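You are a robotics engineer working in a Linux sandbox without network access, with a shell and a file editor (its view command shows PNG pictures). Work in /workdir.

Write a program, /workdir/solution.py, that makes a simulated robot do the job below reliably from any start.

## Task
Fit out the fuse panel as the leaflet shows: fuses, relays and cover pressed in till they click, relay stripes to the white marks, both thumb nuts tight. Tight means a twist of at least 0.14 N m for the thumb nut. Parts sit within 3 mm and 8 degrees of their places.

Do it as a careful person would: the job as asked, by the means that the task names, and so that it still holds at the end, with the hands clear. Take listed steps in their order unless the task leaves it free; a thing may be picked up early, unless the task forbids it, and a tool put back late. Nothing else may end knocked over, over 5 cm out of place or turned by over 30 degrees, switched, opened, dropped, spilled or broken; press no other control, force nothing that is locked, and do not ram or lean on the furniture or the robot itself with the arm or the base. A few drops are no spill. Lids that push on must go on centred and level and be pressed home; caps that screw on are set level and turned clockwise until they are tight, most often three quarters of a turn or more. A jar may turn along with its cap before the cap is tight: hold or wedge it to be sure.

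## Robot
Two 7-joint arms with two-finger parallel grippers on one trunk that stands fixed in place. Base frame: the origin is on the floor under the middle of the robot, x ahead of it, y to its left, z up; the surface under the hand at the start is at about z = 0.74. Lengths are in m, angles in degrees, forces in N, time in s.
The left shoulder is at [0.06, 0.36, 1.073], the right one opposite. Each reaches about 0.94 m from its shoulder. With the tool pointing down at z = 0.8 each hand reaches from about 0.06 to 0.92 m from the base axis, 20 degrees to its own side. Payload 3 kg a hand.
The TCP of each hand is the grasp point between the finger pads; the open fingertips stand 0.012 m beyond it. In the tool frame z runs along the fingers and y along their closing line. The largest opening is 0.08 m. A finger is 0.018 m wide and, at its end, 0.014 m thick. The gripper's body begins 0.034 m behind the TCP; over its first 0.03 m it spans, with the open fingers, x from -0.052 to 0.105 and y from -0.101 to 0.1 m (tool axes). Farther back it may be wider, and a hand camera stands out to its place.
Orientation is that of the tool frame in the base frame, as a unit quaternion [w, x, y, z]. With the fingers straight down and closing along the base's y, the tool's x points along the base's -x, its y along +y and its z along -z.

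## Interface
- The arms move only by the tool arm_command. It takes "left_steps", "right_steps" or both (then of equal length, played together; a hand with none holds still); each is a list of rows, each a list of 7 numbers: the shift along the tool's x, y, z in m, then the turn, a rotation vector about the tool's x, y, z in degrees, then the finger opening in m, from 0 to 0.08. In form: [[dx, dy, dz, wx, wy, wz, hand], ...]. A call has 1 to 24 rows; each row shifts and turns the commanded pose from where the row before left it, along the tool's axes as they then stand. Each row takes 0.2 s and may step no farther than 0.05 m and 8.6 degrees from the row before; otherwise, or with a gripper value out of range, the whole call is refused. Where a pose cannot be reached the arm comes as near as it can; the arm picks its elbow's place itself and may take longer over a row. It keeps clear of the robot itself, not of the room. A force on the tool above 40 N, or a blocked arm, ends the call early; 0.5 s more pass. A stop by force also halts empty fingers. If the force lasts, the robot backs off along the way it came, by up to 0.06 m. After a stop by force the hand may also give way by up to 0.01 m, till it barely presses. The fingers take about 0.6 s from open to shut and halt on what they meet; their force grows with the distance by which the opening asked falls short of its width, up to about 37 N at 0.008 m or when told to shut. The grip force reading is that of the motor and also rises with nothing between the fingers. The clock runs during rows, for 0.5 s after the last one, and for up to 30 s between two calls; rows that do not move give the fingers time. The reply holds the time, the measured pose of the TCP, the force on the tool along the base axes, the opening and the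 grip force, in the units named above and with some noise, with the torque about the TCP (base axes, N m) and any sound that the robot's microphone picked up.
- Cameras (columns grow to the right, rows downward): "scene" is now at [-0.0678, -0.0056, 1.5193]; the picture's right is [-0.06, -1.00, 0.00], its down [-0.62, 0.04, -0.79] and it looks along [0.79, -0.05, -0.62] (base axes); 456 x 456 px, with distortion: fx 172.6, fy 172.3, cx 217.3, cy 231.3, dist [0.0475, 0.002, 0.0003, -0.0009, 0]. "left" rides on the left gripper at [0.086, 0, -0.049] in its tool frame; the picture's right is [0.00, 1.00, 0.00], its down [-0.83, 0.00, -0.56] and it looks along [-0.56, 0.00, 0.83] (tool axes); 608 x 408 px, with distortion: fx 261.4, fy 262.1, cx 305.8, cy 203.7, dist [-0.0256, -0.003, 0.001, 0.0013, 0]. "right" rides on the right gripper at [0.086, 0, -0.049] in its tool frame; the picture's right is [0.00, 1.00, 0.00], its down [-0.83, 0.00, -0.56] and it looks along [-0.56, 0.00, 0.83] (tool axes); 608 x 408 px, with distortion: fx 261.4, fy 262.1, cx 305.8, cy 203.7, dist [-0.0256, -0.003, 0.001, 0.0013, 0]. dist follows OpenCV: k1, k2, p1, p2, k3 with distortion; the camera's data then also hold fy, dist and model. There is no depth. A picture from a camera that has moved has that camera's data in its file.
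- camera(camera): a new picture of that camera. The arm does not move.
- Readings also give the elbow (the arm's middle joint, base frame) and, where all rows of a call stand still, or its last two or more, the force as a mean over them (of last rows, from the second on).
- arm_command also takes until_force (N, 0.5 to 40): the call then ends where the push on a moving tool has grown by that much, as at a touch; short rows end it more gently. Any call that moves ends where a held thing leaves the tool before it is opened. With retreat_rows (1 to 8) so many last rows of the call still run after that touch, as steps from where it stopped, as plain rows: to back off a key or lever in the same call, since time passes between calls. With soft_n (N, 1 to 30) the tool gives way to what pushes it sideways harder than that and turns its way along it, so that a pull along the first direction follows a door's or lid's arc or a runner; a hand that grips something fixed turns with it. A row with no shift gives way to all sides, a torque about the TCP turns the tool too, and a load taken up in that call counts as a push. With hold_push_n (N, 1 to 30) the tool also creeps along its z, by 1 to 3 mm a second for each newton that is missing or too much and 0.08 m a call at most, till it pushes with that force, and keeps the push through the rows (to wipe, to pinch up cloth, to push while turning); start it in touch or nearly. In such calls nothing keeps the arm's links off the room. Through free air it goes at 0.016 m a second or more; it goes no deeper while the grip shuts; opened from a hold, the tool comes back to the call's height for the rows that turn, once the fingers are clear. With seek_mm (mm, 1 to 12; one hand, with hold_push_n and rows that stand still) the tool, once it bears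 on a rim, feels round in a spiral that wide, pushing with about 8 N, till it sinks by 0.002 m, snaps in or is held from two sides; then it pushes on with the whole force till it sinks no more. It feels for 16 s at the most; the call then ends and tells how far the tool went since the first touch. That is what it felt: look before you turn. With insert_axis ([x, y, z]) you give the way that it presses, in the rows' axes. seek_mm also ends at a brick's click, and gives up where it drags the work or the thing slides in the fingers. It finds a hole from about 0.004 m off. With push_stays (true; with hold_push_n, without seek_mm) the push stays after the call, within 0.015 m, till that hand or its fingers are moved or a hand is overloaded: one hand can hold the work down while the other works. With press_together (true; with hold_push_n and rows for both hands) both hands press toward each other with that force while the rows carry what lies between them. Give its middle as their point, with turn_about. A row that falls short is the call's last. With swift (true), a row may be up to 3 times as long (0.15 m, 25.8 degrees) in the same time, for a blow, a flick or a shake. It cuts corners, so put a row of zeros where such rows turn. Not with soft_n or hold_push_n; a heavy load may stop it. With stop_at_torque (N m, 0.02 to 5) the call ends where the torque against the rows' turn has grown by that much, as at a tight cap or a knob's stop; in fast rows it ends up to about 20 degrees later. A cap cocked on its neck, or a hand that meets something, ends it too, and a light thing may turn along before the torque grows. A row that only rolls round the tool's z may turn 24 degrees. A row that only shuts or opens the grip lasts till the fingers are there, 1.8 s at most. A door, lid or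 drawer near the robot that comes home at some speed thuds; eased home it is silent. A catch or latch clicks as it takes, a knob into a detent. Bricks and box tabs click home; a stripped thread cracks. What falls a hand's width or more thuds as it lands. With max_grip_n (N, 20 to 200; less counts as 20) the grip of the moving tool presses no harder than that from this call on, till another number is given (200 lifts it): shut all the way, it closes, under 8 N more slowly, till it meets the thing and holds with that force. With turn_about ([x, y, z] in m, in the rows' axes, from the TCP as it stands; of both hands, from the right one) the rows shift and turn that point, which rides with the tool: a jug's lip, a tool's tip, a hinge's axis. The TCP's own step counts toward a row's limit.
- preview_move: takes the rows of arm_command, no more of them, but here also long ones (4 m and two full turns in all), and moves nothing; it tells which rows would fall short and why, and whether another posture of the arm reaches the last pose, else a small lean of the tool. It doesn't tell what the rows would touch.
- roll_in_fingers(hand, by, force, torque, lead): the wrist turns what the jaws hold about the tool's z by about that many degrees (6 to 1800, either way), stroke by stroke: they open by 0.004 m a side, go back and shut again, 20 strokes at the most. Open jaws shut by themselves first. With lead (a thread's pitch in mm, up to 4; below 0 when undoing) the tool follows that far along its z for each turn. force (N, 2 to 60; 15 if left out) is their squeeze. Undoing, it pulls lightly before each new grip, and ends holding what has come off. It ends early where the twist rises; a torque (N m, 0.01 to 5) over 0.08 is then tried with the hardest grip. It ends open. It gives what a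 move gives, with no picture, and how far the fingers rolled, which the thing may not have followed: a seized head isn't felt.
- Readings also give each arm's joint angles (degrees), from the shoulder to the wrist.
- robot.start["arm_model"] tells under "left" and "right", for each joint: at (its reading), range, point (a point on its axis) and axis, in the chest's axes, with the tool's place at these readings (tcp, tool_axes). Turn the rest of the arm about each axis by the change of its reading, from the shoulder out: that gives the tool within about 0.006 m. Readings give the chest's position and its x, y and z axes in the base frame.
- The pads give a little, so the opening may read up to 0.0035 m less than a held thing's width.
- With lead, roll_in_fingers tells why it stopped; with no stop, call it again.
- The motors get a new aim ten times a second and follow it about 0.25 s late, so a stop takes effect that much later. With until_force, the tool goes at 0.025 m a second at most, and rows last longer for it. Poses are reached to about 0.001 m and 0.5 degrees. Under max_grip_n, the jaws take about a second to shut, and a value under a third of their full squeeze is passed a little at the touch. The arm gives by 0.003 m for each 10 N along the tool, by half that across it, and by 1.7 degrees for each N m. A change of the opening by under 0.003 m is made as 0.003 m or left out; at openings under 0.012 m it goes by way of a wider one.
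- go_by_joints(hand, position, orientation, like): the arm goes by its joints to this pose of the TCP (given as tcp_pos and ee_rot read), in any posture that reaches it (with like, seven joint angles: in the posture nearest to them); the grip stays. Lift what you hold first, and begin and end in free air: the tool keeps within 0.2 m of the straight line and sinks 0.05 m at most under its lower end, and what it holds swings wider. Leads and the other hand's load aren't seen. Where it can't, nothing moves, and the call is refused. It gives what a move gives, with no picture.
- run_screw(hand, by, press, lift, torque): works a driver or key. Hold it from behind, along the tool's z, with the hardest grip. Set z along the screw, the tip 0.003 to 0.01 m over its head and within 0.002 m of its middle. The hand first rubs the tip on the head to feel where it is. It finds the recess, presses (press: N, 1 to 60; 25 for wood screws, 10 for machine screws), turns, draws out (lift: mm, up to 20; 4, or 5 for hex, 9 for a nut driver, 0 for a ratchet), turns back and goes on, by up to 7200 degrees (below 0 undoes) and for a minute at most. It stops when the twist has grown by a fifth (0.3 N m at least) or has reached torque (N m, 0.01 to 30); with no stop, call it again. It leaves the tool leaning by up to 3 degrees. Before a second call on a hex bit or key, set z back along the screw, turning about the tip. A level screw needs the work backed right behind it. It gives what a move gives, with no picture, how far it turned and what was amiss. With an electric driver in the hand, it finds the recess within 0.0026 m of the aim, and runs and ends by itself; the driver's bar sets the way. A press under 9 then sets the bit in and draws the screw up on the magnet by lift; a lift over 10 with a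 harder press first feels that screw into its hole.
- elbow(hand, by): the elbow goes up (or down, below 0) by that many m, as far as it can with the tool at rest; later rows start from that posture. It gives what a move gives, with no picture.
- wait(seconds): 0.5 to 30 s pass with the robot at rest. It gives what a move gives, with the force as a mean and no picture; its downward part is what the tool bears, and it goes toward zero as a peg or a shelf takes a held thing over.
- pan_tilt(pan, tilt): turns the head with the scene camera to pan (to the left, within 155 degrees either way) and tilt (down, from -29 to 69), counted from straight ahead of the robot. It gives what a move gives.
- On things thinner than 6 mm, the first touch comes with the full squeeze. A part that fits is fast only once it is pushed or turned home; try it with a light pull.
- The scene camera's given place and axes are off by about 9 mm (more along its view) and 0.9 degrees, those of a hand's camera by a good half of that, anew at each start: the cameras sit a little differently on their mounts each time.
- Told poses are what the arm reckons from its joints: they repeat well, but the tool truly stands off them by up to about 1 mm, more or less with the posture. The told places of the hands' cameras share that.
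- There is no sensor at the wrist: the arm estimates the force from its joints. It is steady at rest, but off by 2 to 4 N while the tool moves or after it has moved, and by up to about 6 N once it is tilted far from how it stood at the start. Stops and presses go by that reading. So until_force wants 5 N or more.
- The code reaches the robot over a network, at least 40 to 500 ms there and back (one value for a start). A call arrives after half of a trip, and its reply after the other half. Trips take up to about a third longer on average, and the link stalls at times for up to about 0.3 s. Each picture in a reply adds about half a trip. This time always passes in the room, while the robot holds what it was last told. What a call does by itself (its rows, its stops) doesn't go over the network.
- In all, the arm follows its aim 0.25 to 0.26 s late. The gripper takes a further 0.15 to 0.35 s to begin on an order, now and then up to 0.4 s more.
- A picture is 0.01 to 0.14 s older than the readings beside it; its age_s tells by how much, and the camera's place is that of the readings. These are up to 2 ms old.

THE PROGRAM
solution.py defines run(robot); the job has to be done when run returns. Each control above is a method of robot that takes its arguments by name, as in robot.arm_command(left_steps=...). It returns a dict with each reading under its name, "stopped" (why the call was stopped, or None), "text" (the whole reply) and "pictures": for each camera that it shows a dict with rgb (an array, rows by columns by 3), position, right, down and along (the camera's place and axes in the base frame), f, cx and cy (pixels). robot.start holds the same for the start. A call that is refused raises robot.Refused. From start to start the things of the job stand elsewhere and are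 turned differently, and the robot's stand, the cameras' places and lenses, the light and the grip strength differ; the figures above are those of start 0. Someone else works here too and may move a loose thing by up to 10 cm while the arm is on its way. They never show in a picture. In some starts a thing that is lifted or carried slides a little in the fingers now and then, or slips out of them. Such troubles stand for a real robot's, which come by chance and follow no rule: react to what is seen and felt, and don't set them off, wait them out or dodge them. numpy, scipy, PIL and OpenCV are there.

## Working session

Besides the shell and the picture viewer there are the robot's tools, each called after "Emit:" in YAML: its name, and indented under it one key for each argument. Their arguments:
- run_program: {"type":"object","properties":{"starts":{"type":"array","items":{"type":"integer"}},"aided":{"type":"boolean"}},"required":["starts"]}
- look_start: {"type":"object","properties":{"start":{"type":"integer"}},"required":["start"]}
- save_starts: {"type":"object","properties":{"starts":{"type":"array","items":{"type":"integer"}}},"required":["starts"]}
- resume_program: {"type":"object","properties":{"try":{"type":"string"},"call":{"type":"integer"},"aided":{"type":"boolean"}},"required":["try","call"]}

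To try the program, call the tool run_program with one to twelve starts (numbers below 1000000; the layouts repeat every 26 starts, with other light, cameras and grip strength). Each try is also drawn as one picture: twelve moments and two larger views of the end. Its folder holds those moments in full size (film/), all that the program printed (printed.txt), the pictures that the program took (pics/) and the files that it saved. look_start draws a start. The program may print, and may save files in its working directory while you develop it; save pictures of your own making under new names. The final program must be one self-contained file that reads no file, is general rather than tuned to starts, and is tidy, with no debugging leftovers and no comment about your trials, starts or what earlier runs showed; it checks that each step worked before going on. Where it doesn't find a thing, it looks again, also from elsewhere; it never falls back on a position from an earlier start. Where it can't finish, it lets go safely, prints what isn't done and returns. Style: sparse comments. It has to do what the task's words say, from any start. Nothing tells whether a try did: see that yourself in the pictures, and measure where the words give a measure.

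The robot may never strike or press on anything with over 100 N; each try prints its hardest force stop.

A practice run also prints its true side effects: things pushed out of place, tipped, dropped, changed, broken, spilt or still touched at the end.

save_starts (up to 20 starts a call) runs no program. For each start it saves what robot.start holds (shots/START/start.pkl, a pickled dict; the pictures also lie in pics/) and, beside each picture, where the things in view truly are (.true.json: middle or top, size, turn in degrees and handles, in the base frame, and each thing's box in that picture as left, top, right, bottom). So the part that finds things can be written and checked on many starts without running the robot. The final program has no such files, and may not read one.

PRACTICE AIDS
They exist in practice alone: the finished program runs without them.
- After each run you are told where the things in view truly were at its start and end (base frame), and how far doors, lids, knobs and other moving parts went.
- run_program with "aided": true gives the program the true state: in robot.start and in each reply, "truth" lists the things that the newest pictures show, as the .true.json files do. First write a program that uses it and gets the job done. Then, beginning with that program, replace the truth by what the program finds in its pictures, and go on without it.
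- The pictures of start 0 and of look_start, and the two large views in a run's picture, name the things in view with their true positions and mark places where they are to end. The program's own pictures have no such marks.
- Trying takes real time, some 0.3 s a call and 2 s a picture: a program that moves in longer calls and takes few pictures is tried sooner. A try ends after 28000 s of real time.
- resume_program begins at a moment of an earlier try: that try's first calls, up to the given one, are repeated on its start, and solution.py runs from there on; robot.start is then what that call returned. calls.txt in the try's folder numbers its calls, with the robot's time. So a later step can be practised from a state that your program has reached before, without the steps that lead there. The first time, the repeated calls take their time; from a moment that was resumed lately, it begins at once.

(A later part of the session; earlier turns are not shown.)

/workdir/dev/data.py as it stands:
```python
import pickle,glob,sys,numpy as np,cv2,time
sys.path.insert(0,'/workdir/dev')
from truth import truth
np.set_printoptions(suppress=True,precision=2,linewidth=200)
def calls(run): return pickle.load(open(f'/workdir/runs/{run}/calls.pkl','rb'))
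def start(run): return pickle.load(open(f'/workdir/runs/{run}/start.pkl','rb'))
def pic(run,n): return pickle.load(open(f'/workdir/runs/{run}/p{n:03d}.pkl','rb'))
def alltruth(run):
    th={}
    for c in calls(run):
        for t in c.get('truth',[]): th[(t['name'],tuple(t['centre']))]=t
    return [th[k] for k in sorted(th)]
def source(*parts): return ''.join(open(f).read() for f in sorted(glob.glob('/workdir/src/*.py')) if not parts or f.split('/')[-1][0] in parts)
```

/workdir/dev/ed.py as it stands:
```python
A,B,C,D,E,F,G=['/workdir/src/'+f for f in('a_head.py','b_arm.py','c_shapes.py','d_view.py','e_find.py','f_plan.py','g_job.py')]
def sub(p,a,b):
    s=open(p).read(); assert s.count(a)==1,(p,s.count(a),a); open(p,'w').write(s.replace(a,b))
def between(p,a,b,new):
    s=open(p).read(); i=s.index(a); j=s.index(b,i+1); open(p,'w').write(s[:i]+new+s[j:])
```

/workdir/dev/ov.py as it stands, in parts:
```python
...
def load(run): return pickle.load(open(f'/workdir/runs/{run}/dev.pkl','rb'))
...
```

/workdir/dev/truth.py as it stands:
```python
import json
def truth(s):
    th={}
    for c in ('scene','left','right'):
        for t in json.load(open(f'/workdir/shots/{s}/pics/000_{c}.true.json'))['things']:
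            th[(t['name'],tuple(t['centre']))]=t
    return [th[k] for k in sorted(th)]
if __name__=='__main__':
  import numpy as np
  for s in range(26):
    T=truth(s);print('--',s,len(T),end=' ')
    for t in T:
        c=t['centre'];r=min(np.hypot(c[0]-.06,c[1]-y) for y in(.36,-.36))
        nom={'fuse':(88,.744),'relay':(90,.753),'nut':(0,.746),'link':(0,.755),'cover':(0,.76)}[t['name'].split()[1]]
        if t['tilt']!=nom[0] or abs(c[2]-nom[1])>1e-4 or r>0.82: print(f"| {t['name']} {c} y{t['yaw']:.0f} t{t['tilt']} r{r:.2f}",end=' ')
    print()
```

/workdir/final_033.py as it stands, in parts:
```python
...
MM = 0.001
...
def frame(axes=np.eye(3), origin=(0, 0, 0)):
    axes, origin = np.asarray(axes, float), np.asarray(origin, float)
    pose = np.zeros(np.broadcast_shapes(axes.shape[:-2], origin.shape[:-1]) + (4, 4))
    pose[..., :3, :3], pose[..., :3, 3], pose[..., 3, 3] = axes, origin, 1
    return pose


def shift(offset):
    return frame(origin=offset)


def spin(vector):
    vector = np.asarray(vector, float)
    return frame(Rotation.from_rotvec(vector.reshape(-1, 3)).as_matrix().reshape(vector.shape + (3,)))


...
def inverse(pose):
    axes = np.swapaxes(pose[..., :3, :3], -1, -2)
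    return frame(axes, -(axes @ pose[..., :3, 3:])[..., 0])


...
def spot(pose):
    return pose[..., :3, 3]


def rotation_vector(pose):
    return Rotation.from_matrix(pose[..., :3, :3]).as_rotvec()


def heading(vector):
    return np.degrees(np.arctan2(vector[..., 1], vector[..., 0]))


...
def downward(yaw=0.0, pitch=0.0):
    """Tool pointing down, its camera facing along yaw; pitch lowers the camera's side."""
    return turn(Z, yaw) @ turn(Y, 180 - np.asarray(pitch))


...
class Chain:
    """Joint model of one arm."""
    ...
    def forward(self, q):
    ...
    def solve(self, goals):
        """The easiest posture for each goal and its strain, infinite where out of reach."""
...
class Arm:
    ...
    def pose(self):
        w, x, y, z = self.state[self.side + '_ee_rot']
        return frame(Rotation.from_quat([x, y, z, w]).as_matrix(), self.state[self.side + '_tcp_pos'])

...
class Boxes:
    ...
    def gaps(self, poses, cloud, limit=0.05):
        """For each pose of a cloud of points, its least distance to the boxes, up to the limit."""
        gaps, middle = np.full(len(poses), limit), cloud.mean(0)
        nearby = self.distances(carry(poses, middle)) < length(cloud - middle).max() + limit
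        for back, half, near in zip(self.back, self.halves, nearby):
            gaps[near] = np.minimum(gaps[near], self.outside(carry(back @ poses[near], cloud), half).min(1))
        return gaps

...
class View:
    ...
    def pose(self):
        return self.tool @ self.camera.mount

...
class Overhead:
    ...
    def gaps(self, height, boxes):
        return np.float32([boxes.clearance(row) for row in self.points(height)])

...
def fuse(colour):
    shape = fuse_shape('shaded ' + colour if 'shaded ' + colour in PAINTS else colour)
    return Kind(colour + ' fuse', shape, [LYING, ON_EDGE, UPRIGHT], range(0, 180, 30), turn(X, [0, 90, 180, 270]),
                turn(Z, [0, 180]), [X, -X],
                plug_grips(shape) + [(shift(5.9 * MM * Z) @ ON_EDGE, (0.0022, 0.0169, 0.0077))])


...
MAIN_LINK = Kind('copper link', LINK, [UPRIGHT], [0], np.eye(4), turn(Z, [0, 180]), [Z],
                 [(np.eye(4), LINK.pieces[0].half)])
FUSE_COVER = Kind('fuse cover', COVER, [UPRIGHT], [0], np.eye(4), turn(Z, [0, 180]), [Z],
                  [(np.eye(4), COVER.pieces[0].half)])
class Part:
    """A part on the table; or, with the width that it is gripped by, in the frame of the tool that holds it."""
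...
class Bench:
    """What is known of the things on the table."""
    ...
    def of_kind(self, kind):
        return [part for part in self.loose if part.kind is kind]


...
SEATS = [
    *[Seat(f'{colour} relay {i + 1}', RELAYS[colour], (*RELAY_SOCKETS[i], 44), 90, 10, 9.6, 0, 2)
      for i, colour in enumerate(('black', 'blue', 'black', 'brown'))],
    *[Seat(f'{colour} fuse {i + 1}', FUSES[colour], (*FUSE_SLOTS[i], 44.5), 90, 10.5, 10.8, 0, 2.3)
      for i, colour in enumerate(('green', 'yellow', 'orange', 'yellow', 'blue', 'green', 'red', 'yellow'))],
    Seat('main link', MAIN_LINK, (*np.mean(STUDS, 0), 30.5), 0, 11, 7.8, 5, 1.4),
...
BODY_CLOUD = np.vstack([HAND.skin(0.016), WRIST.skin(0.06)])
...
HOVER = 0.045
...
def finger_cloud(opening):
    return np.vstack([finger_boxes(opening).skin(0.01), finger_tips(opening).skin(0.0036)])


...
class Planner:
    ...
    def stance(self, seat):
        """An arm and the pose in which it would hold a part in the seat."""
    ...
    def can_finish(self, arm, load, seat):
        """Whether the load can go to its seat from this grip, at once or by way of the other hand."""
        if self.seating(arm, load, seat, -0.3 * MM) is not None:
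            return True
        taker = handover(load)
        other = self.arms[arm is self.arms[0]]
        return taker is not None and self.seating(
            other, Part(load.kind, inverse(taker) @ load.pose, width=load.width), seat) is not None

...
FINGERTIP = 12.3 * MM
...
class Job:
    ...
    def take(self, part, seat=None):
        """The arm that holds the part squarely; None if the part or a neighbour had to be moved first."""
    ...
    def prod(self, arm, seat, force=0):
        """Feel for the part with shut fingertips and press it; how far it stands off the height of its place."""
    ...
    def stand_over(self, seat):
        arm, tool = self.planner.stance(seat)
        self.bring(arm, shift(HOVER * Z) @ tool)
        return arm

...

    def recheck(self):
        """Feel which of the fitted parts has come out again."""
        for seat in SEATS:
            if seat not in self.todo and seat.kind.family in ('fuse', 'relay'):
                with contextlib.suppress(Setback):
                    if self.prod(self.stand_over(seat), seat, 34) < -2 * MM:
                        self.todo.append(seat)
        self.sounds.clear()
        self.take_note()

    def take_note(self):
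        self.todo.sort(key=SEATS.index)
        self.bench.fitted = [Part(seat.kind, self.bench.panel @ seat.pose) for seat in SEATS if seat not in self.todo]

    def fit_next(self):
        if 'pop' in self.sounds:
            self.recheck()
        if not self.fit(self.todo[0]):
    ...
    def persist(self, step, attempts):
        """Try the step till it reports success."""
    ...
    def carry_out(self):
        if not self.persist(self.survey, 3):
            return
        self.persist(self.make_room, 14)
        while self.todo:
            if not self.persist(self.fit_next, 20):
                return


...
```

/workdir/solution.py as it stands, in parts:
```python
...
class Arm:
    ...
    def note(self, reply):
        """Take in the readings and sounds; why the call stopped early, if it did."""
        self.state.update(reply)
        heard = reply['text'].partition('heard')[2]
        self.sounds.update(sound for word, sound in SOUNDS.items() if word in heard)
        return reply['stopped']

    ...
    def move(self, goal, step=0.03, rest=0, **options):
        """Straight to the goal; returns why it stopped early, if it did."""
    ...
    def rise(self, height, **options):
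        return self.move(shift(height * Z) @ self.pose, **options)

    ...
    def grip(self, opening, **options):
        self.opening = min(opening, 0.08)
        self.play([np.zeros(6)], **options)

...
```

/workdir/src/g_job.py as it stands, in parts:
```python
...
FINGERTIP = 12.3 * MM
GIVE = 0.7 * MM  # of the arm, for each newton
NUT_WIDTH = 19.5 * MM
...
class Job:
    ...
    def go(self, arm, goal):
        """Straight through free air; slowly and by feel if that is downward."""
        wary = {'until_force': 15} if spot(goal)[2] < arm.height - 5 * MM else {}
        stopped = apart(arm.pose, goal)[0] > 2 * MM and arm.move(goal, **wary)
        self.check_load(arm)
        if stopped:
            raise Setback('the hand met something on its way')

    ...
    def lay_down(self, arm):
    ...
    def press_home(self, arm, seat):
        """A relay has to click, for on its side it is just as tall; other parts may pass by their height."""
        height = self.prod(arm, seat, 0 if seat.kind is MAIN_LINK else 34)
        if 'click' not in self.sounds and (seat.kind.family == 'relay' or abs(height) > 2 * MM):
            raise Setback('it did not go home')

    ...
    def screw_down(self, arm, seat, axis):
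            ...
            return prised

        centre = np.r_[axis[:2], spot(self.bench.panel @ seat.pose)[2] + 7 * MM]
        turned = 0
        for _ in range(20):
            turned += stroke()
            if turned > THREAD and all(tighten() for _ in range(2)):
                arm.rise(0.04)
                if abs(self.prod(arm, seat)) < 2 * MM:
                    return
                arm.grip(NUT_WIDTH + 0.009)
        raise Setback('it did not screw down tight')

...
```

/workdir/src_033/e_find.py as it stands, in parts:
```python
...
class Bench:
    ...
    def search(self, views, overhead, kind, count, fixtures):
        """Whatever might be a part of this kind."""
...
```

```bash
cd /workdir && cat > dev/t19.py <<'EOF'
from data import *
import json
sys.path.insert(0,'/workdir')
from final_033 import *
run='033_start137'; st=start('025_start7'); ch=Chain(st,'left')
mount=frame(np.c_[[0,1,0],[-.8268,0,-.5625],[-.5625,0,.8268]],[.086,0,-.049])
def tool(n):
    f=glob.glob(f'/workdir/runs/{run}/pics/{n}_*.json')[0]; j=json.load(open(f))
    T=frame(np.c_[j['right'],j['down'],j['along']],j['position'])@inverse(mount); return frame(spin(rotation_vector(T))[:3,:3],spot(T))
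panel=shift([.6305,.025,.74]); fuse=Part(SEATS[4].kind,panel@SEATS[4].pose).boxes
park=shift([.42,.42,1.02])@downward()
P={n:tool(n) for n in (831,842,845,848,852,856,867,870,873,876,888,891,896)}; P['park']=park
for a,b in [(831,'park'),('park',842),(842,845),(845,848),(848,852),(852,856),(856,'park'),('park',867),(867,870),(870,873),(873,876),(876,888),(888,891),(891,896),(896,'park')]:
    q,s=ch.solve(np.array([P[a],P[b]])); n=60
    J=ch.forward(np.linspace(q[0],q[1],n))[0]; w=rotation_vector(inverse(J[0])@J[-1]); Q=frame((J[0]@spin(np.linspace(0,1,n)[:,None]*w))[:,:3,:3],spot(J))
    cloud=np.vstack([finger_cloud(.08),BODY_CLOUD])
    print(a,b,s.round(1),'q7',np.degrees(q[:,6]).round(),'joint',round(fuse.gaps(J,cloud,.3).min()*1e3),'slerp',round(fuse.gaps(Q,cloud,.3).min()*1e3),'min x',spot(J)[:,0].min().round(3),'min z',spot(J)[:,2].min().round(3))
EOF
dev/py dev/t19.py; dev/py dev/slot.py 033_start137 0.630 0.09 0.79 640 950 0.03
```

```text
831 park [0.1 0.2] q7 [ 9. -7.] joint 76 slerp 76 min x 0.42 min z 0.798
park 842 [0.2 0.3] q7 [ -7. -42.] joint 156 slerp 156 min x 0.42 min z 0.903
842 845 [0.3 0.1] q7 [-42.  64.] joint 124 slerp 122 min x 0.77 min z 0.888
845 848 [0.1 0. ] q7 [ 64. -11.] joint 81 slerp 79 min x 0.77 min z 0.836
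848 852 [0.  0.1] q7 [ -11. -147.] joint 80 slerp 82 min x 0.816 min z 0.836
852 856 [0.1 0.2] q7 [-147. -117.] joint 79 slerp 79 min x 0.812 min z 0.795
856 park [0.2 0.2] q7 [-117.   -7.] joint 79 slerp 79 min x 0.42 min z 0.795
park 867 [0.2 0.4] q7 [ -7. -42.] joint 155 slerp 155 min x 0.42 min z 0.903
867 870 [0.4 0.1] q7 [-42.  64.] joint 125 slerp 123 min x 0.768 min z 0.888
870 873 [0.1 0. ] q7 [ 64. -11.] joint 82 slerp 81 min x 0.768 min z 0.836
873 876 [0.  0.1] q7 [ -11. -148.] joint 81 slerp 84 min x 0.817 min z 0.836
876 888 [0.1 0.1] q7 [-148. -145.] joint 117 slerp 117 min x 0.804 min z 0.839
888 891 [0.1 0. ] q7 [-145.  -10.] joint 65 slerp 68 min x 0.796 min z 0.836
891 896 [0.  0.1] q7 [ -10. -160.] joint 58 slerp 59 min x 0.796 min z 0.795
896 park [0.1 0.2] q7 [-160.   -7.] joint 91 slerp 88 min x 0.42 min z 0.795
16
```

```bash
cd /workdir && cat > tmp/e1.py <<'EOF'
from ed import *
between(G,'    def recheck(self):','    def take_note(self):','''    def recheck(self):
        """Press the fitted relays and fuses again, since a knock can lift them unheard; whether all are home."""
        bench, count = self.bench, len(self.todo)
        covered = any(map(bench.raised, bench.of_kind(FUSE_COVER)))
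        for seat in SEATS:
            if seat not in self.todo and seat.kind.family in ('fuse', 'relay') and not covered:
                with contextlib.suppress(Setback):
                    height = self.prod(self.stand_over(seat), seat, 34)
                    if abs(height) > 2 * MM:
                        self.todo.append(seat)
                    if height > 2 * MM:
                        bench.loose.append(Part(seat.kind, bench.panel @ seat.pose))
        self.sounds.clear()
        self.take_note()
        return len(self.todo) == count

''')
sub(G,'''            return True
        arm = self.take(part, seat)
''','''            return True
        if seat.kind in (MAIN_LINK, FUSE_COVER) and not self.recheck():
            return False
        arm = self.take(part, seat)
''')
sub(G,'''        while self.todo:
            if not self.persist(self.fit_next, 20):
                return
''','''        for _ in range(2 * len(SEATS)):
            if not self.todo or not self.persist(self.fit_next, 20):
                return
''')
EOF
dev/py tmp/e1.py && diff <(cat src/*.py) final_033.py; grep -h -B8 "<< prod" runs/02[2-5]*/trace.txt | grep "prod" | grep -A1 "relay" | cut -c1-100 | head -40
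cat > dev/t20.py <<'EOF'
"""stance for every seat at every panel place"""
from data import *
exec(source())
class R: start=start('025_start7')
arms=[Arm(R,h,dict(R.start),set()) for h in('left','right')]
seen=set()
for s in range(26):
    pass
for x in (.6305,.6805):
  for y in (-.0745,-.0245,.0255,.0755):
    b=Bench(shift([x,y,.74]),.74); b.fitted=[Part(s.kind,b.panel@s.pose) for s in SEATS[:15]]; pl=Planner(b,arms); row=[]
    for s in SEATS[:12]:
        a,t=pl.stance(s); tip=shift(spot(b.panel@s.pose@shift(-s.kind.half[2]*Z))+FINGERTIP*Z)@downward(heading(-t[:3,0]))
        row.append(f"{a.side[0]}{heading(-t[:3,0]):.0f}/{a.chain.solve(np.array([shift(HOVER*Z)@t,tip]))[1].max():.1f}")
    print(x,y,*row)
EOF
dev/py dev/t20.py
```

```text
1950,1951d1949
<         if seat.kind in (MAIN_LINK, FUSE_COVER) and not self.recheck():
<             return False
1965,1967c1963
<         """Press the fitted relays and fuses again, since a knock can lift them unheard; whether all are home."""
<         bench, count = self.bench, len(self.todo)
<         covered = any(map(bench.raised, bench.of_kind(FUSE_COVER)))
---
>         """Feel which of the fitted parts has come out again."""
1969c1965
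<             if seat not in self.todo and seat.kind.family in ('fuse', 'relay') and not covered:
---
>             if seat not in self.todo and seat.kind.family in ('fuse', 'relay'):
1971,1972c1967
<                     height = self.prod(self.stand_over(seat), seat, 34)
<                     if abs(height) > 2 * MM:
---
>                     if self.prod(self.stand_over(seat), seat, 34) < -2 * MM:
1974,1975d1968
<                     if height > 2 * MM:
<                         bench.loose.append(Part(seat.kind, bench.panel @ seat.pose))
1978d1970
<         return len(self.todo) == count
2030,2031c2022,2023
<         for _ in range(2 * len(SEATS)):
<             if not self.todo or not self.persist(self.fit_next, 20):
---
>         while self.todo:
>             if not self.persist(self.fit_next, 20):
[94] >> prod left black relay 1 34
[98] << prod  = -0.0012
[176] >> prod left blue relay 2 34
[180] << prod  = -0.0011
[94] >> prod left black relay 1 34
[98] << prod  = -0.0010
[151] >> prod left blue relay 2 34
[155] << prod  = -0.0009
[234] >> prod left black relay 3 34
[238] << prod  = -0.0009
--
[121] >> prod left black relay 1 34
[125] << prod  = -0.0009
[217] >> prod left blue relay 2 34
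[221] << prod  = -0.0001
--
[116] >> prod left black relay 1 34
[120] << prod  = -0.0011
[197] >> prod left blue relay 2 34
[201] << prod  = -0.0013
[255] >> prod left black relay 3 34
[259] << prod  = -0.0011
--
[117] >> prod left black relay 1 34
[121] << prod  = -0.0010
[175] >> prod left blue relay 2 34
[179] << prod  = -0.0011
[233] >> prod left black relay 3 34
[237] << prod  = -0.0010
--
[81] >> prod left black relay 1 34
[85] << prod  = 0.0003
[149] >> prod left blue relay 2 34
[153] << prod  = -0.0002
[212] >> prod right black relay 3 34
[216] << prod  = 0.0013
[281] >> prod right brown relay 4 34
[285] << prod  = 0.0013
--
[97] >> prod left black relay 1 34
0.6305 -0.0745 l-90/0.0 r-90/0.8 r-90/0.6 r-90/0.5 l-90/0.0 r90/0.0 r90/0.0 r90/0.0 r90/0.0 r90/0.0 r90/0.0 r90/0.0
0.6305 -0.0245 l-90/0.0 l-90/0.0 r-90/0.8 r-90/0.6 l-90/0.0 l-90/0.0 l-90/0.0 r90/0.0 r90/0.0 r90/0.0 r90/0.0 r90/0.0
0.6305 0.0255 l-90/0.0 l-90/0.0 l-90/0.0 r-90/0.8 l-90/0.0 l-90/0.0 l-90/0.0 l-90/0.0 l-90/0.0 r90/0.0 r90/0.0 r90/0.0
0.6305 0.0755 l-90/0.0 l-90/0.0 l-90/0.0 l-90/0.0 l-90/0.0 l-90/0.0 l-90/0.0 l-90/0.0 l-90/0.0 l-90/0.0 l-90/0.0 r90/0.0
0.6805 -0.0745 l-90/0.1 r-90/0.7 r-90/0.6 r-90/0.4 l-90/0.0 r90/0.0 r90/0.0 r90/0.0 r90/0.0 r90/0.0 r90/0.0 r90/0.0
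0.6805 -0.0245 l-90/0.0 l-90/0.1 r-90/0.7 r-90/0.6 l-90/0.0 l-90/0.0 l-90/0.0 r90/0.0 r90/0.0 r90/0.0 r90/0.0 r90/0.0
0.6805 0.0255 l-90/0.0 l-90/0.0 l-90/0.1 r-90/0.7 l-90/0.0 l-90/0.0 l-90/0.0 l-90/0.0 l-90/0.0 r90/0.0 r90/0.0 r90/0.0
0.6805 0.0755 l-90/0.0 l-90/0.0 l-90/0.0 l-90/0.1 l-90/0.0 l-90/0.0 l-90/0.0 l-90/0.0 l-90/0.0 l-90/0.0 l-90/0.0 r90/0.0
```

```bash
cd /workdir && cat > dev/t21.py <<'EOF'
"""prod heights against the truth"""
from data import *
import re,collections
pat=sys.argv[1] if len(sys.argv)>1 else '0[23]*'
for f in sorted(glob.glob(f'/workdir/runs/{pat}/trace.txt')):
    run=f.split('/')[-2]; L=open(f).read().split('\n'); row=[]; cs=None
    for i,l in enumerate(L):
        m=re.match(r'\[(\d+)\] >> prod (\w+) (.*?)( 34| 0)?$',l)
        if not m or not re.search('fuse \d|relay',m[3]): continue
        r=next((re.match(r'\[(\d+)\] << prod  = (\S+)',x) for x in L[i+1:i+12] if '<< prod' in x),None)
        if not r: continue
        try: cs=cs or calls(run)
        except Exception: break
        c=cs[int(r[1])-1]; p=np.array(c[m[2]+'_tcp_pos']); ts=[t for t in c.get('truth',[]) if np.hypot(*(np.array(t['centre'][:2])-p[:2]))<.008]
        row.append(f"{m[2][0]}{m[3].split()[1][0].upper()}{m[3][-1]} {float(r[2])*1e3:.1f}"+(f"({ts[0]['foot_top_z'][1]*1e3-796:.0f},{ts[0]['tilt']})" if ts else ''))
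    if row: print(run,' '.join(row))
EOF
dev/py dev/t21.py
```

```text
/workdir/dev/t21.py:9: SyntaxWarning: invalid escape sequence '\d'
  if not m or not re.search('fuse \d|relay',m[3]): continue
Traceback (most recent call last):
  File "/workdir/dev/t21.py", line 15, in <module>
    row.append(f"{m[2][0]}{m[3].split()[1][0].upper()}{m[3][-1]} {float(r[2])*1e3:.1f}"+(f"({ts[0]['foot_top_z'][1]*1e3-796:.0f},{ts[0]['tilt']})" if ts else ''))
                                                                  ~~~~~^^^^^^
ValueError: could not convert string to float: 'True'
```

```bash
cd /workdir && sed -i "s/if not r: continue/if not r or r[2] in('True','False'): continue/; s/'fuse \\\\d|relay'/r'fuse \\\\d|relay'/" dev/t21.py && dev/py dev/t21.py
```

```text
023_start0 lR1 -1.2(0,0) lR2 -1.1(0,0)
023_start3 lR1 -1.0(0,0) lR2 -0.9(0,0) lR3 -0.9(0,0) lF3 -0.9(0,0)
023_start4 lR1 -0.9(0,0) lR2 -0.1 lF1 -0.5(0,0) rF2 -1.0(0,0) lF3 11.5(12,180) rF4 11.5(12,179)
023_start5 lR1 -1.1(0,0) lR2 -1.3(0,0) lR3 -1.1(0,0) lF1 -1.0(0,0) lF3 -0.8(0,0) lF4 -1.2(0,0)
023_start6 lR1 -1.0(0,0) lR2 -1.1(0,0) lR3 -1.0(0,0) lF1 -0.8(0,0) lF3 -1.0(0,0)
024_start0 lR1 0.3(0,0) lR2 -0.2(0,0) rR3 1.3(0,0) rR4 1.3(0,0) lF1 0.4(0,0) lF2 -20.4 lF3 -13.3(-13,88) rF4 -11.4(-13,88) rF5 1.4(0,0) rF6 -12.2(-13,88) rF7 1.3(0,0) rF8 -19.9
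024_start10 lR1 0.2(0,0) lR2 -0.0(0,0) lR3 0.2(0,0) rR4 -24.9 lF1 -12.5 lF2 0.1(0,0) lF3 -0.1(-1,0) lF4 -0.2(-1,0) lF5 -13.3 rF6 -21.2 rF7 0.3(0,0) rF8 -0.1(-1,0)
024_start6 lR1 -0.2(0,0) lR2 -0.0(0,0) lR3 -0.1(0,0) lR4 -0.2(0,0) lF1 -21.4 lF2 0.1(0,0) lF3 -21.5 lF4 -13.5 lF5 -21.5 lF6 -18.9 rF6 0.6(0,0) lF7 -13.6 rF8 0.5(0,0)
024_start7 lR1 0.1(0,0) lR2 -0.1(0,0) lR3 -0.0(0,0) rR4 0.4(0,1) lF1 -21.3 lF1 0.3(0,0) lF2 0.1(0,0) lF3 -13.2(-13,88) lF4 0.2(0,0) lF5 -21.1 rF6 -13.0(-13,88) rF6 6.1(5,0) rF6 0.5(0,0) rF7 -18.8
024_start8 lR1 0.5(0,0) lR2 0.8(0,0) rR3 -0.3(0,0) rR4 -0.5(0,0) lF1 -20.5 lF2 0.9(0,0) lF3 0.8(0,0) rF4 -21.8 rF5 -21.9 rF6 -21.8 rF7 -21.4 rF7 -0.1(0,0) rF8 -0.4(-1,0)
024_start9 lR1 -0.5(0,0) lR2 -0.4(0,0) lR3 -0.4(0,0) lR4 -0.3(0,0) lF1 -0.4(0,0) lF2 -0.3(0,0) lF3 -14.0(-13,88) lF4 -21.9 lF5 -20.6
025_start13 rF3 0.6(0,0) rF8 0.5(0,0)
025_start22 lF6 -10.9(-13,88)
025_start5 lF7 0.1(0,0)
028_start114 lF1 -10.5
028_start125 lF7 -11.2(-13,88)
034_start20 lF1 0.4(-1,0) lF1 0.7 lF1 0.8 lF2 0.5(0,0) lF2 0.5(0,0) lF3 0.5(0,0) lF3 0.6(0,0)
034_start3 lF1 -0.1(0,0) lF1 0.3 lF1 0.2(0,0) lF2 1.6(1,3) lF2 0.2(0,0) lF3 1.4(1,3) lF3 0.2(0,0)
034_start9 lF1 -0.2(0,0) lF1 -0.2 lF1 -0.2 lF2 -0.2(0,0) lF2 -0.4(-1,0) lF3 -0.2(0,0) lF3 -0.3(0,0)
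```

```bash
cd /workdir && for f in runs/02[4-9]*/trace.txt runs/03*/trace.txt; do r=$(grep "prod" $f | grep -A1 -E ">> prod.*(nut|link|cover)" | grep -v "^--" | sed -E 's/\[[0-9]+\] >> prod (l|r)[a-z]* [a-z]+ ([a-z]+).*/\1-\2/; s/\[[0-9]+\] << prod  = //' | tr '\n' ' '); [ -n "$r" ] && echo "$(basename $(dirname $f)) $r"; done
```

```text
024_start0 r-link 0.0016 r-nut 0.0072 r-nut 0.0013 r-nut 0.0076 r-nut 0.0012 r-cover 0.0011 
024_start10 r-link 0.0005 r-nut 0.0061 r-nut -0.0001 r-nut 0.0061 r-nut -0.0001 l-cover -0.0003 
024_start6 r-link 0.0009 r-nut 0.0065 r-nut 0.0007 r-nut 0.0065 r-nut 0.0007 l-cover -0.0003 
024_start8 r-link -0.0002 r-nut 0.0058 r-nut -0.0004 r-nut 0.0058 r-nut 0.0000 r-cover -0.0008 
025_start11 r-link -0.0003 l-nut -0.0001 r-nut -0.0003 
025_start13 r-link 0.0006 r-nut 0.0003 r-nut 0.0002 
025_start16 r-link 0.0001 r-nut -0.0001 r-nut -0.0002 
025_start22 r-link 0.0005 r-nut 0.0006 r-nut 0.0004 
025_start3 r-link 0.0002 r-nut 0.0001 r-nut 0.0002 
025_start4 r-link 0.0004 r-nut 0.0003 r-nut -0.0000 
025_start5 r-link 0.0011 r-nut 0.0012 r-nut 0.0012 
025_start7 r-link 0.0006 r-nut 0.0003 r-nut 0.0002 
025_start9 r-link 0.0000 r-nut -0.0001 r-nut -0.0001 
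028_start105 r-link -0.0004 r-nut -0.0004 r-nut -0.0007 
028_start106 r-link 0.0002 r-nut 0.0007 r-nut 0.0006 
028_start114 r-link 0.0000 l-nut 0.0001 r-nut 0.0000 
028_start125 r-link 0.0005 r-nut 0.0004 r-nut 0.0005 
031_start105 r-link -0.0003 r-nut -0.0005 r-nut -0.0004 
031_start106 r-link 0.0006 r-nut 0.0007 r-nut 0.0006 
031_start114 r-link 0.0000 l-nut 0.0000 r-nut 0.0000 
031_start125 r-link 0.0006 r-nut 0.0006 r-nut 0.0005 
032_start105 r-link -0.0003 r-nut -0.0004 r-nut -0.0005 
032_start12 r-link 0.0003 r-nut 0.0000 r-nut 0.0004 
032_start125 r-link 0.0006 r-nut 0.0004 r-nut 0.0008 
032_start18 r-link -0.0000 r-nut -0.0002 r-nut -0.0002 
032_start7 r-link 0.0002 r-nut 0.0002 r-nut 0.0003 
```

```bash
cd /workdir && cat > tmp/e2.py <<'EOF'
from ed import *
sub(G,"GIVE = 0.7 * MM","HOME = 2.5 * MM  # how far the top of a seated part may feel off its height\nGIVE = 0.7 * MM")
sub(G,"or abs(height) > 2 * MM):","or abs(height) > HOME):")
sub(G,"abs(self.prod(arm, seat)) < 2 * MM:","abs(self.prod(arm, seat)) < HOME:")
sub(G,"if abs(height) > 2 * MM:","if abs(height) > HOME:")
sub(G,"if height > 2 * MM:","if height > HOME:")
EOF
dev/py tmp/e2.py && grep -n "HOME" src/*.py && cat > dev/knock.py <<'EOF'

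# development only: disturb fitted parts before the rechecks
_recheck = Job.recheck; _knocked = []
def _recheck2(self):
    kind = self.todo[0].kind
    if kind in (MAIN_LINK, FUSE_COVER) and kind not in _knocked:
        _knocked.append(kind)
        fitted = [s for s in SEATS if s not in self.todo and s.kind.family in ('fuse', 'relay')]
        pick = int(_LOG.start['left_tcp_pos'][0] * 1e4)
        for j, seat in enumerate(fitted):
            mode = (j + pick + len(_knocked)) % 3
            top = spot(self.bench.panel @ seat.pose @ shift(-seat.kind.half[2] * Z))
            arm = self.stand_over(seat); axes = downward(heading(-arm.pose[:3, 0]))
            if mode == 0 and seat.kind.family == 'fuse':
                arm.grip(0); self.go(arm, shift(top + [.033, 0, .04]) @ axes); self.go(arm, shift(top + [.033, 0, FINGERTIP - .007]) @ axes)
                arm.move(shift(-.03 * X) @ arm.pose, step=.002, until_force=11); arm.move(shift(.008 * X) @ arm.pose); arm.rise(.05)
                _LOG.note('!! KNOCKED', seat.name)
            elif mode == 1:
                arm.grip(.04); self.go(arm, shift(top + .003 * Z) @ axes); arm.grip(0, max_grip_n=200)
                if j == len(fitted) - 1 or j == len(fitted) - 2:
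                    arm.rise(.06, step=.004); load = Part(seat.kind, shift([0, 0, seat.kind.half[2] + .003]), width=arm.width + MM); arm.load = load
                    self.lay_down(arm); self.bench.loose.pop(); _LOG.note('!! TAKEN OUT', seat.name)
                else:
                    arm.rise(.009, step=.002); arm.grip(.04); arm.rise(.04); _LOG.note('!! LIFTED', seat.name)
        self.sounds.clear()
    return _recheck(self)
Job.recheck = _recheck2
Job.make_room = lambda self: True
Planner.crowded = lambda self, part: False
EOF
sh dev/build.sh "[0,3,4,5,10,11,12,15]" && cat dev/knock.py >> solution.py && python3 -c "import solution"
```

```text
src/g_job.py:8:HOME = 2.5 * MM  # how far the top of a seated part may feel off its height
src/g_job.py:337:        if 'click' not in self.sounds and (seat.kind.family == 'relay' or abs(height) > HOME):
src/g_job.py:413:                if abs(self.prod(arm, seat)) < HOME:
src/g_job.py:468:                    if abs(height) > HOME:
src/g_job.py:470:                    if height > HOME:
```

Emit:
run_program:
  starts: [0,7,8,20,24]
  aided: true

```text
start 0: the program ran to its end; ended at 1479 s after 800 calls; force stops 0; side effects: none; picture: runs/035_start0/film.png
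truly, at the start (base frame, m): copper link middle [0.556, -0.226, 0.755], turned 7.0 degrees; green fuse middle [0.492, 0.102, 0.744], turned -103.0 degrees; yellow fuse middle [0.795, 0.011, 0.749], turned -16.0 degrees; orange fuse middle [0.525, 0.2, 0.744], turned -134.0 degrees; yellow fuse middle [0.45, -0.047, 0.744], turned -106.0 degrees; blue fuse middle [0.464, 0.201, 0.744], turned 6.0 degrees; green fuse middle [0.53, -0.112, 0.744], turned 139.0 degrees; red fuse middle [0.491, 0.023, 0.744], turned 84.0 degrees; yellow fuse middle [0.552, 0.069, 0.744], turned 139.0 degrees; black relay middle [0.796, -0.27, 0.753], turned -111.0 degrees; blue relay middle [0.814, -0.154, 0.753], turned 15.0 degrees; black relay middle [0.674, -0.44, 0.753], turned 157.0 degrees; brown relay middle [0.879, -0.38, 0.753], turned -90.0 degrees; thumb nut middle [0.533, -0.365, 0.746], turned -87.0 degrees; thumb nut middle [0.768, -0.4, 0.746], turned 92.0 degrees; fuse cover middle [0.668, 0.388, 0.76], turned -3.0 degrees
truly, at the end (base frame, m): copper link middle [0.666, -0.166, 0.77], turned -90.0 degrees; green fuse middle [0.631, 0.052, 0.778], turned -90.0 degrees; yellow fuse middle [0.475, -0.012, 0.744], turned 169.0 degrees; orange fuse middle [0.525, 0.2, 0.744], turned -134.0 degrees; yellow fuse middle [0.631, -0.102, 0.778], turned 90.0 degrees; blue fuse middle [0.464, 0.201, 0.744], turned 6.0 degrees; green fuse middle [0.53, -0.112, 0.744], turned 139.0 degrees; red fuse middle [0.631, -0.08, 0.779], turned -90.0 degrees; yellow fuse middle [0.63, 0.03, 0.778], turned 90.0 degrees; black relay middle [0.796, -0.27, 0.753], turned -111.0 degrees; blue relay middle [0.814, -0.154, 0.753], turned 15.0 degrees; black relay middle [0.708, 0.053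, 0.778], turned -90.0 degrees; brown relay middle [0.708, -0.097, 0.778], turned -90.0 degrees; thumb nut middle [0.533, -0.365, 0.746], turned -87.0 degrees; thumb nut middle [0.768, -0.4, 0.746], turned 92.0 degrees; fuse cover middle [0.63, -0.025, 0.781], turned -90.0 degrees
The panel is fitted out.
EV lay_; lay_; lay_; lay_; survey

start 7: the program ran to its end; ended at 1507 s after 843 calls; force stops 1, the hardest at 40 N; side effects: none; picture: runs/035_start7/film.png
truly, at the start (base frame, m): copper link middle [0.577, -0.276, 0.755], turned 3.0 degrees; green fuse middle [0.827, 0.072, 0.744], turned -108.0 degrees; yellow fuse middle [0.751, 0.156, 0.744], turned -2.0 degrees; orange fuse middle [0.656, 0.173, 0.746], turned -78.0 degrees; yellow fuse middle [0.488, 0.224, 0.744], turned 71.0 degrees; blue fuse middle [0.542, 0.038, 0.744], turned -103.0 degrees; green fuse middle [0.424, 0.066, 0.744], turned 110.0 degrees; red fuse middle [0.777, 0.389, 0.744], turned 131.0 degrees; yellow fuse middle [0.788, -0.024, 0.75], turned -5.0 degrees; black relay middle [0.801, -0.152, 0.753], turned -54.0 degrees; blue relay middle [0.846, -0.267, 0.753], turned -132.0 degrees; black relay middle [0.471, -0.072, 0.753], turned -171.0 degrees; brown relay middle [0.702, -0.381, 0.753], turned -94.0 degrees; thumb nut middle [0.541, -0.381, 0.746], turned 30.0 degrees; thumb nut middle [0.504, -0.026, 0.746], turned -172.0 degrees; fuse cover middle [0.93, 0.301, 0.76], turned -169.0 degrees
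truly, at the end (base frame, m): copper link middle [0.666, -0.117, 0.77], turned -89.0 degrees; green fuse middle [0.827, 0.072, 0.744], turned -108.0 degrees; yellow fuse middle [0.631, 0.08, 0.778], turned 90.0 degrees; orange fuse middle [0.656, 0.173, 0.746], turned -78.0 degrees; yellow fuse middle [0.443, 0.038, 0.744], turned -7.0 degrees; blue fuse middle [0.542, 0.038, 0.744], turned -103.0 degrees; red fuse middle [0.631, -0.03, 0.778], turned 90.0 degrees; yellow fuse middle [0.631, -0.052, 0.779], turned 90.0 degrees; black relay middle [0.45, -0.16, 0.753], turned 180.0 degrees; blue relay middle [0.846, -0.267, 0.753], turned -132.0 degrees; black relay middle [0.708, 0.103, 0.778], turned -90.0 degrees; brown relay middle [0.708, -0.047, 0.778], turned -90.0 degrees; thumb nut middle [0.541, -0.381, 0.746], turned 30.0 degrees; thumb nut middle [0.504, -0.026, 0.746], turned -172.0 degrees; fuse cover middle [0.63, 0.025, 0.781], turned -90.0 degrees; link rest middle [0.577, -0.276, 0.747], turned -87.0 degrees
The panel is fitted out.
EV lay_; lay_; yellow fuse 8@507 pick: it has moved; lay_; yellow fuse 8@559 pick: the fingers met something on their way down; drag; yellow fuse 8@594 pick: the fingers met something on their way down; yellow fuse 8@616 pick: the fingers met something on their way down; yellow fuse 8@636 pick: the fingers met something on their way down; lay_; lay_

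start 8: the program ran to its end; ended at 1117 s after 635 calls; force stops 0; side effects: none; picture: runs/035_start8/film.png
truly, at the start (base frame, m): copper link middle [0.577, -0.283, 0.755], turned -29.0 degrees; green fuse middle [0.577, 0.402, 0.744], turned 116.0 degrees; yellow fuse middle [0.649, 0.111, 0.744], turned 61.0 degrees; orange fuse middle [0.503, -0.092, 0.744], turned 153.0 degrees; yellow fuse middle [0.778, 0.306, 0.744], turned 101.0 degrees; blue fuse middle [0.534, -0.033, 0.744], turned -66.0 degrees; green fuse middle [0.706, 0.352, 0.744], turned 180.0 degrees; red fuse middle [0.818, 0.11, 0.744], turned 74.0 degrees; yellow fuse middle [0.534, 0.106, 0.744], turned 144.0 degrees; black relay middle [0.494, -0.401, 0.753], turned -142.0 degrees; blue relay middle [0.506, -0.165, 0.753], turned -1.0 degrees; black relay middle [0.813, -0.242, 0.753], turned 153.0 degrees; brown relay middle [0.657, -0.544, 0.753], turned 107.0 degrees; thumb nut middle [0.75, -0.431, 0.746], turned -83.0 degrees; thumb nut middle [0.804, -0.193, 0.746], turned 67.0 degrees; fuse cover middle [0.87, 0.197, 0.76], turned -2.0 degrees
truly, at the end (base frame, m): copper link middle [0.666, -0.166, 0.77], turned -90.0 degrees; green fuse middle [0.577, 0.402, 0.744], turned 116.0 degrees; yellow fuse middle [0.631, -0.102, 0.779], turned -90.0 degrees; orange fuse middle [0.503, -0.092, 0.744], turned 153.0 degrees; yellow fuse middle [0.443, 0.004, 0.744], turned -14.0 degrees; blue fuse middle [0.534, -0.033, 0.744], turned -66.0 degrees; green fuse middle [0.63, 0.052, 0.778], turned 90.0 degrees; red fuse middle [0.63, -0.08, 0.778], turned 90.0 degrees; yellow fuse middle [0.631, 0.03, 0.778], turned 90.0 degrees; black relay middle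 [0.708, 0.053, 0.778], turned -90.0 degrees; blue relay middle [0.506, -0.165, 0.753], turned -1.0 degrees; black relay middle [0.813, -0.242, 0.753], turned 153.0 degrees; brown relay middle [0.708, -0.097, 0.778], turned -90.0 degrees; thumb nut middle [0.75, -0.431, 0.746], turned -83.0 degrees; thumb nut middle [0.804, -0.193, 0.746], turned 67.0 degrees; fuse cover middle [0.63, -0.025, 0.781], turned -90.0 degrees
The panel is fitted out.
EV lay_; lay_; lay_

start 20: the program ran to its end; ended at 1387 s after 831 calls; force stops 0; side effects: none; picture: runs/035_start20/film.png
truly, at the start (base frame, m): copper link middle [0.486, -0.25, 0.755], turned -30.0 degrees; green fuse middle [0.602, 0.384, 0.744], turned -41.0 degrees; yellow fuse middle [0.765, 0.012, 0.748], turned 102.0 degrees; orange fuse middle [0.552, 0.106, 0.744], turned 136.0 degrees; yellow fuse middle [0.511, -0.079, 0.744], turned -153.0 degrees; blue fuse middle [0.689, 0.374, 0.744], turned 158.0 degrees; green fuse middle [0.517, -0.018, 0.744], turned -16.0 degrees; red fuse middle [0.827, 0.121, 0.744], turned -114.0 degrees; yellow fuse middle [0.499, 0.045, 0.744], turned 2.0 degrees; black relay middle [0.481, -0.139, 0.753], turned -147.0 degrees; blue relay middle [0.573, -0.236, 0.753], turned -98.0 degrees; black relay middle [0.573, -0.293, 0.753], turned 96.0 degrees; brown relay middle [0.822, -0.275, 0.753], turned -30.0 degrees; thumb nut middle [0.82, -0.149, 0.746], turned 52.0 degrees; thumb nut middle [0.74, -0.469, 0.746], turned 43.0 degrees; fuse cover middle [0.831, 0.298, 0.76], turned 60.0 degrees
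truly, at the end (base frame, m): copper link middle [0.664, -0.167, 0.77], turned -91.0 degrees; green fuse middle [0.602, 0.384, 0.744], turned -41.0 degrees; yellow fuse middle [0.631, -0.102, 0.778], turned -90.0 degrees; orange fuse middle [0.552, 0.106, 0.744], turned 136.0 degrees; yellow fuse middle [0.448, 0.102, 0.744], turned -179.0 degrees; blue fuse middle [0.689, 0.374, 0.744], turned 158.0 degrees; green fuse middle [0.631, 0.052, 0.779], turned -90.0 degrees; red fuse middle [0.631, -0.08, 0.779], turned 90.0 degrees; yellow fuse middle [0.63, 0.03, 0.778], turned 90.0 degrees; black relay middle [0.481, -0.139, 0.753], turned -147.0 degrees; blue relay middle [0.573, -0.236, 0.753], turned -98.0 degrees; black relay middle [0.708, 0.053, 0.778], turned -90.0 degrees; brown relay middle [0.708, -0.097, 0.778], turned -90.0 degrees; thumb nut middle [0.82, -0.149, 0.746], turned 52.0 degrees; thumb nut middle [0.74, -0.469, 0.746], turned 43.0 degrees; fuse cover middle [0.63, -0.025, 0.781], turned 90.0 degrees
The panel is fitted out.
EV lay_; lay_; lay_; lay_; lay_; survey

start 24: the program ran to its end; ended at 1766 s after 1055 calls; force stops 0; side effects: none; picture: runs/035_start24/film.png
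truly, at the start (base frame, m): copper link middle [0.587, -0.298, 0.755], turned -7.0 degrees; green fuse middle [0.513, -0.047, 0.744], turned -84.0 degrees; yellow fuse middle [0.605, 0.402, 0.744], turned -141.0 degrees; orange fuse middle [0.404, 0.008, 0.744], turned 78.0 degrees; yellow fuse middle [0.774, 0.042, 0.749], turned -180.0 degrees; blue fuse middle [0.713, 0.144, 0.746], turned -56.0 degrees; green fuse middle [0.662, 0.121, 0.744], turned -50.0 degrees; red fuse middle [0.566, 0.107, 0.744], turned 86.0 degrees; yellow fuse middle [0.456, 0.248, 0.744], turned 77.0 degrees; black relay middle [0.825, -0.269, 0.753], turned -111.0 degrees; blue relay middle [0.477, -0.108, 0.753], turned 53.0 degrees; black relay middle [0.496, -0.203, 0.753], turned 71.0 degrees; brown relay middle [0.788, -0.033, 0.76], turned -5.0 degrees; thumb nut middle [0.492, -0.399, 0.746], turned -119.0 degrees; thumb nut middle [0.597, -0.4, 0.746], turned 125.0 degrees; fuse cover middle [0.88, 0.324, 0.76], turned -57.0 degrees
truly, at the end (base frame, m): copper link middle [0.666, -0.166, 0.77], turned -90.0 degrees; green fuse middle [0.631, 0.052, 0.778], turned -90.0 degrees; yellow fuse middle [0.631, 0.03, 0.779], turned 90.0 degrees; orange fuse middle [0.404, 0.008, 0.744], turned 78.0 degrees; yellow fuse middle [0.488, -0.022, 0.744], turned 176.0 degrees; blue fuse middle [0.713, 0.144, 0.746], turned -56.0 degrees; green fuse middle [0.483, 0.159, 0.744], turned -180.0 degrees; red fuse middle [0.63, -0.08, 0.779], turned -90.0 degrees; yellow fuse middle [0.631, -0.102, 0.778], turned -90.0 degrees; black relay middle [0.456, 0.083, 0.753], turned 150.0 degrees; blue relay middle [0.477, -0.108, 0.753], turned 53.0 degrees; black relay middle [0.708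, 0.053, 0.778], turned -90.0 degrees; brown relay middle [0.708, -0.097, 0.778], turned -90.0 degrees; thumb nut middle [0.492, -0.399, 0.746], turned -119.0 degrees; thumb nut middle [0.597, -0.4, 0.746], turned 125.0 degrees; fuse cover middle [0.63, -0.025, 0.781], turned -90.0 degrees
The panel is fitted out.
EV lay_; lay_; lay_; lay_; lay_; lay_; yellow fuse 8@522 hand_over: the other hand missed it; lay_; lay_; survey; red fuse 7@831 pick: the fingers met something on their way down; red fuse 7@851 pick: the fingers met something on their way down; red fuse 7@873 pick: the fingers met something on their way down; drag; lay_
```

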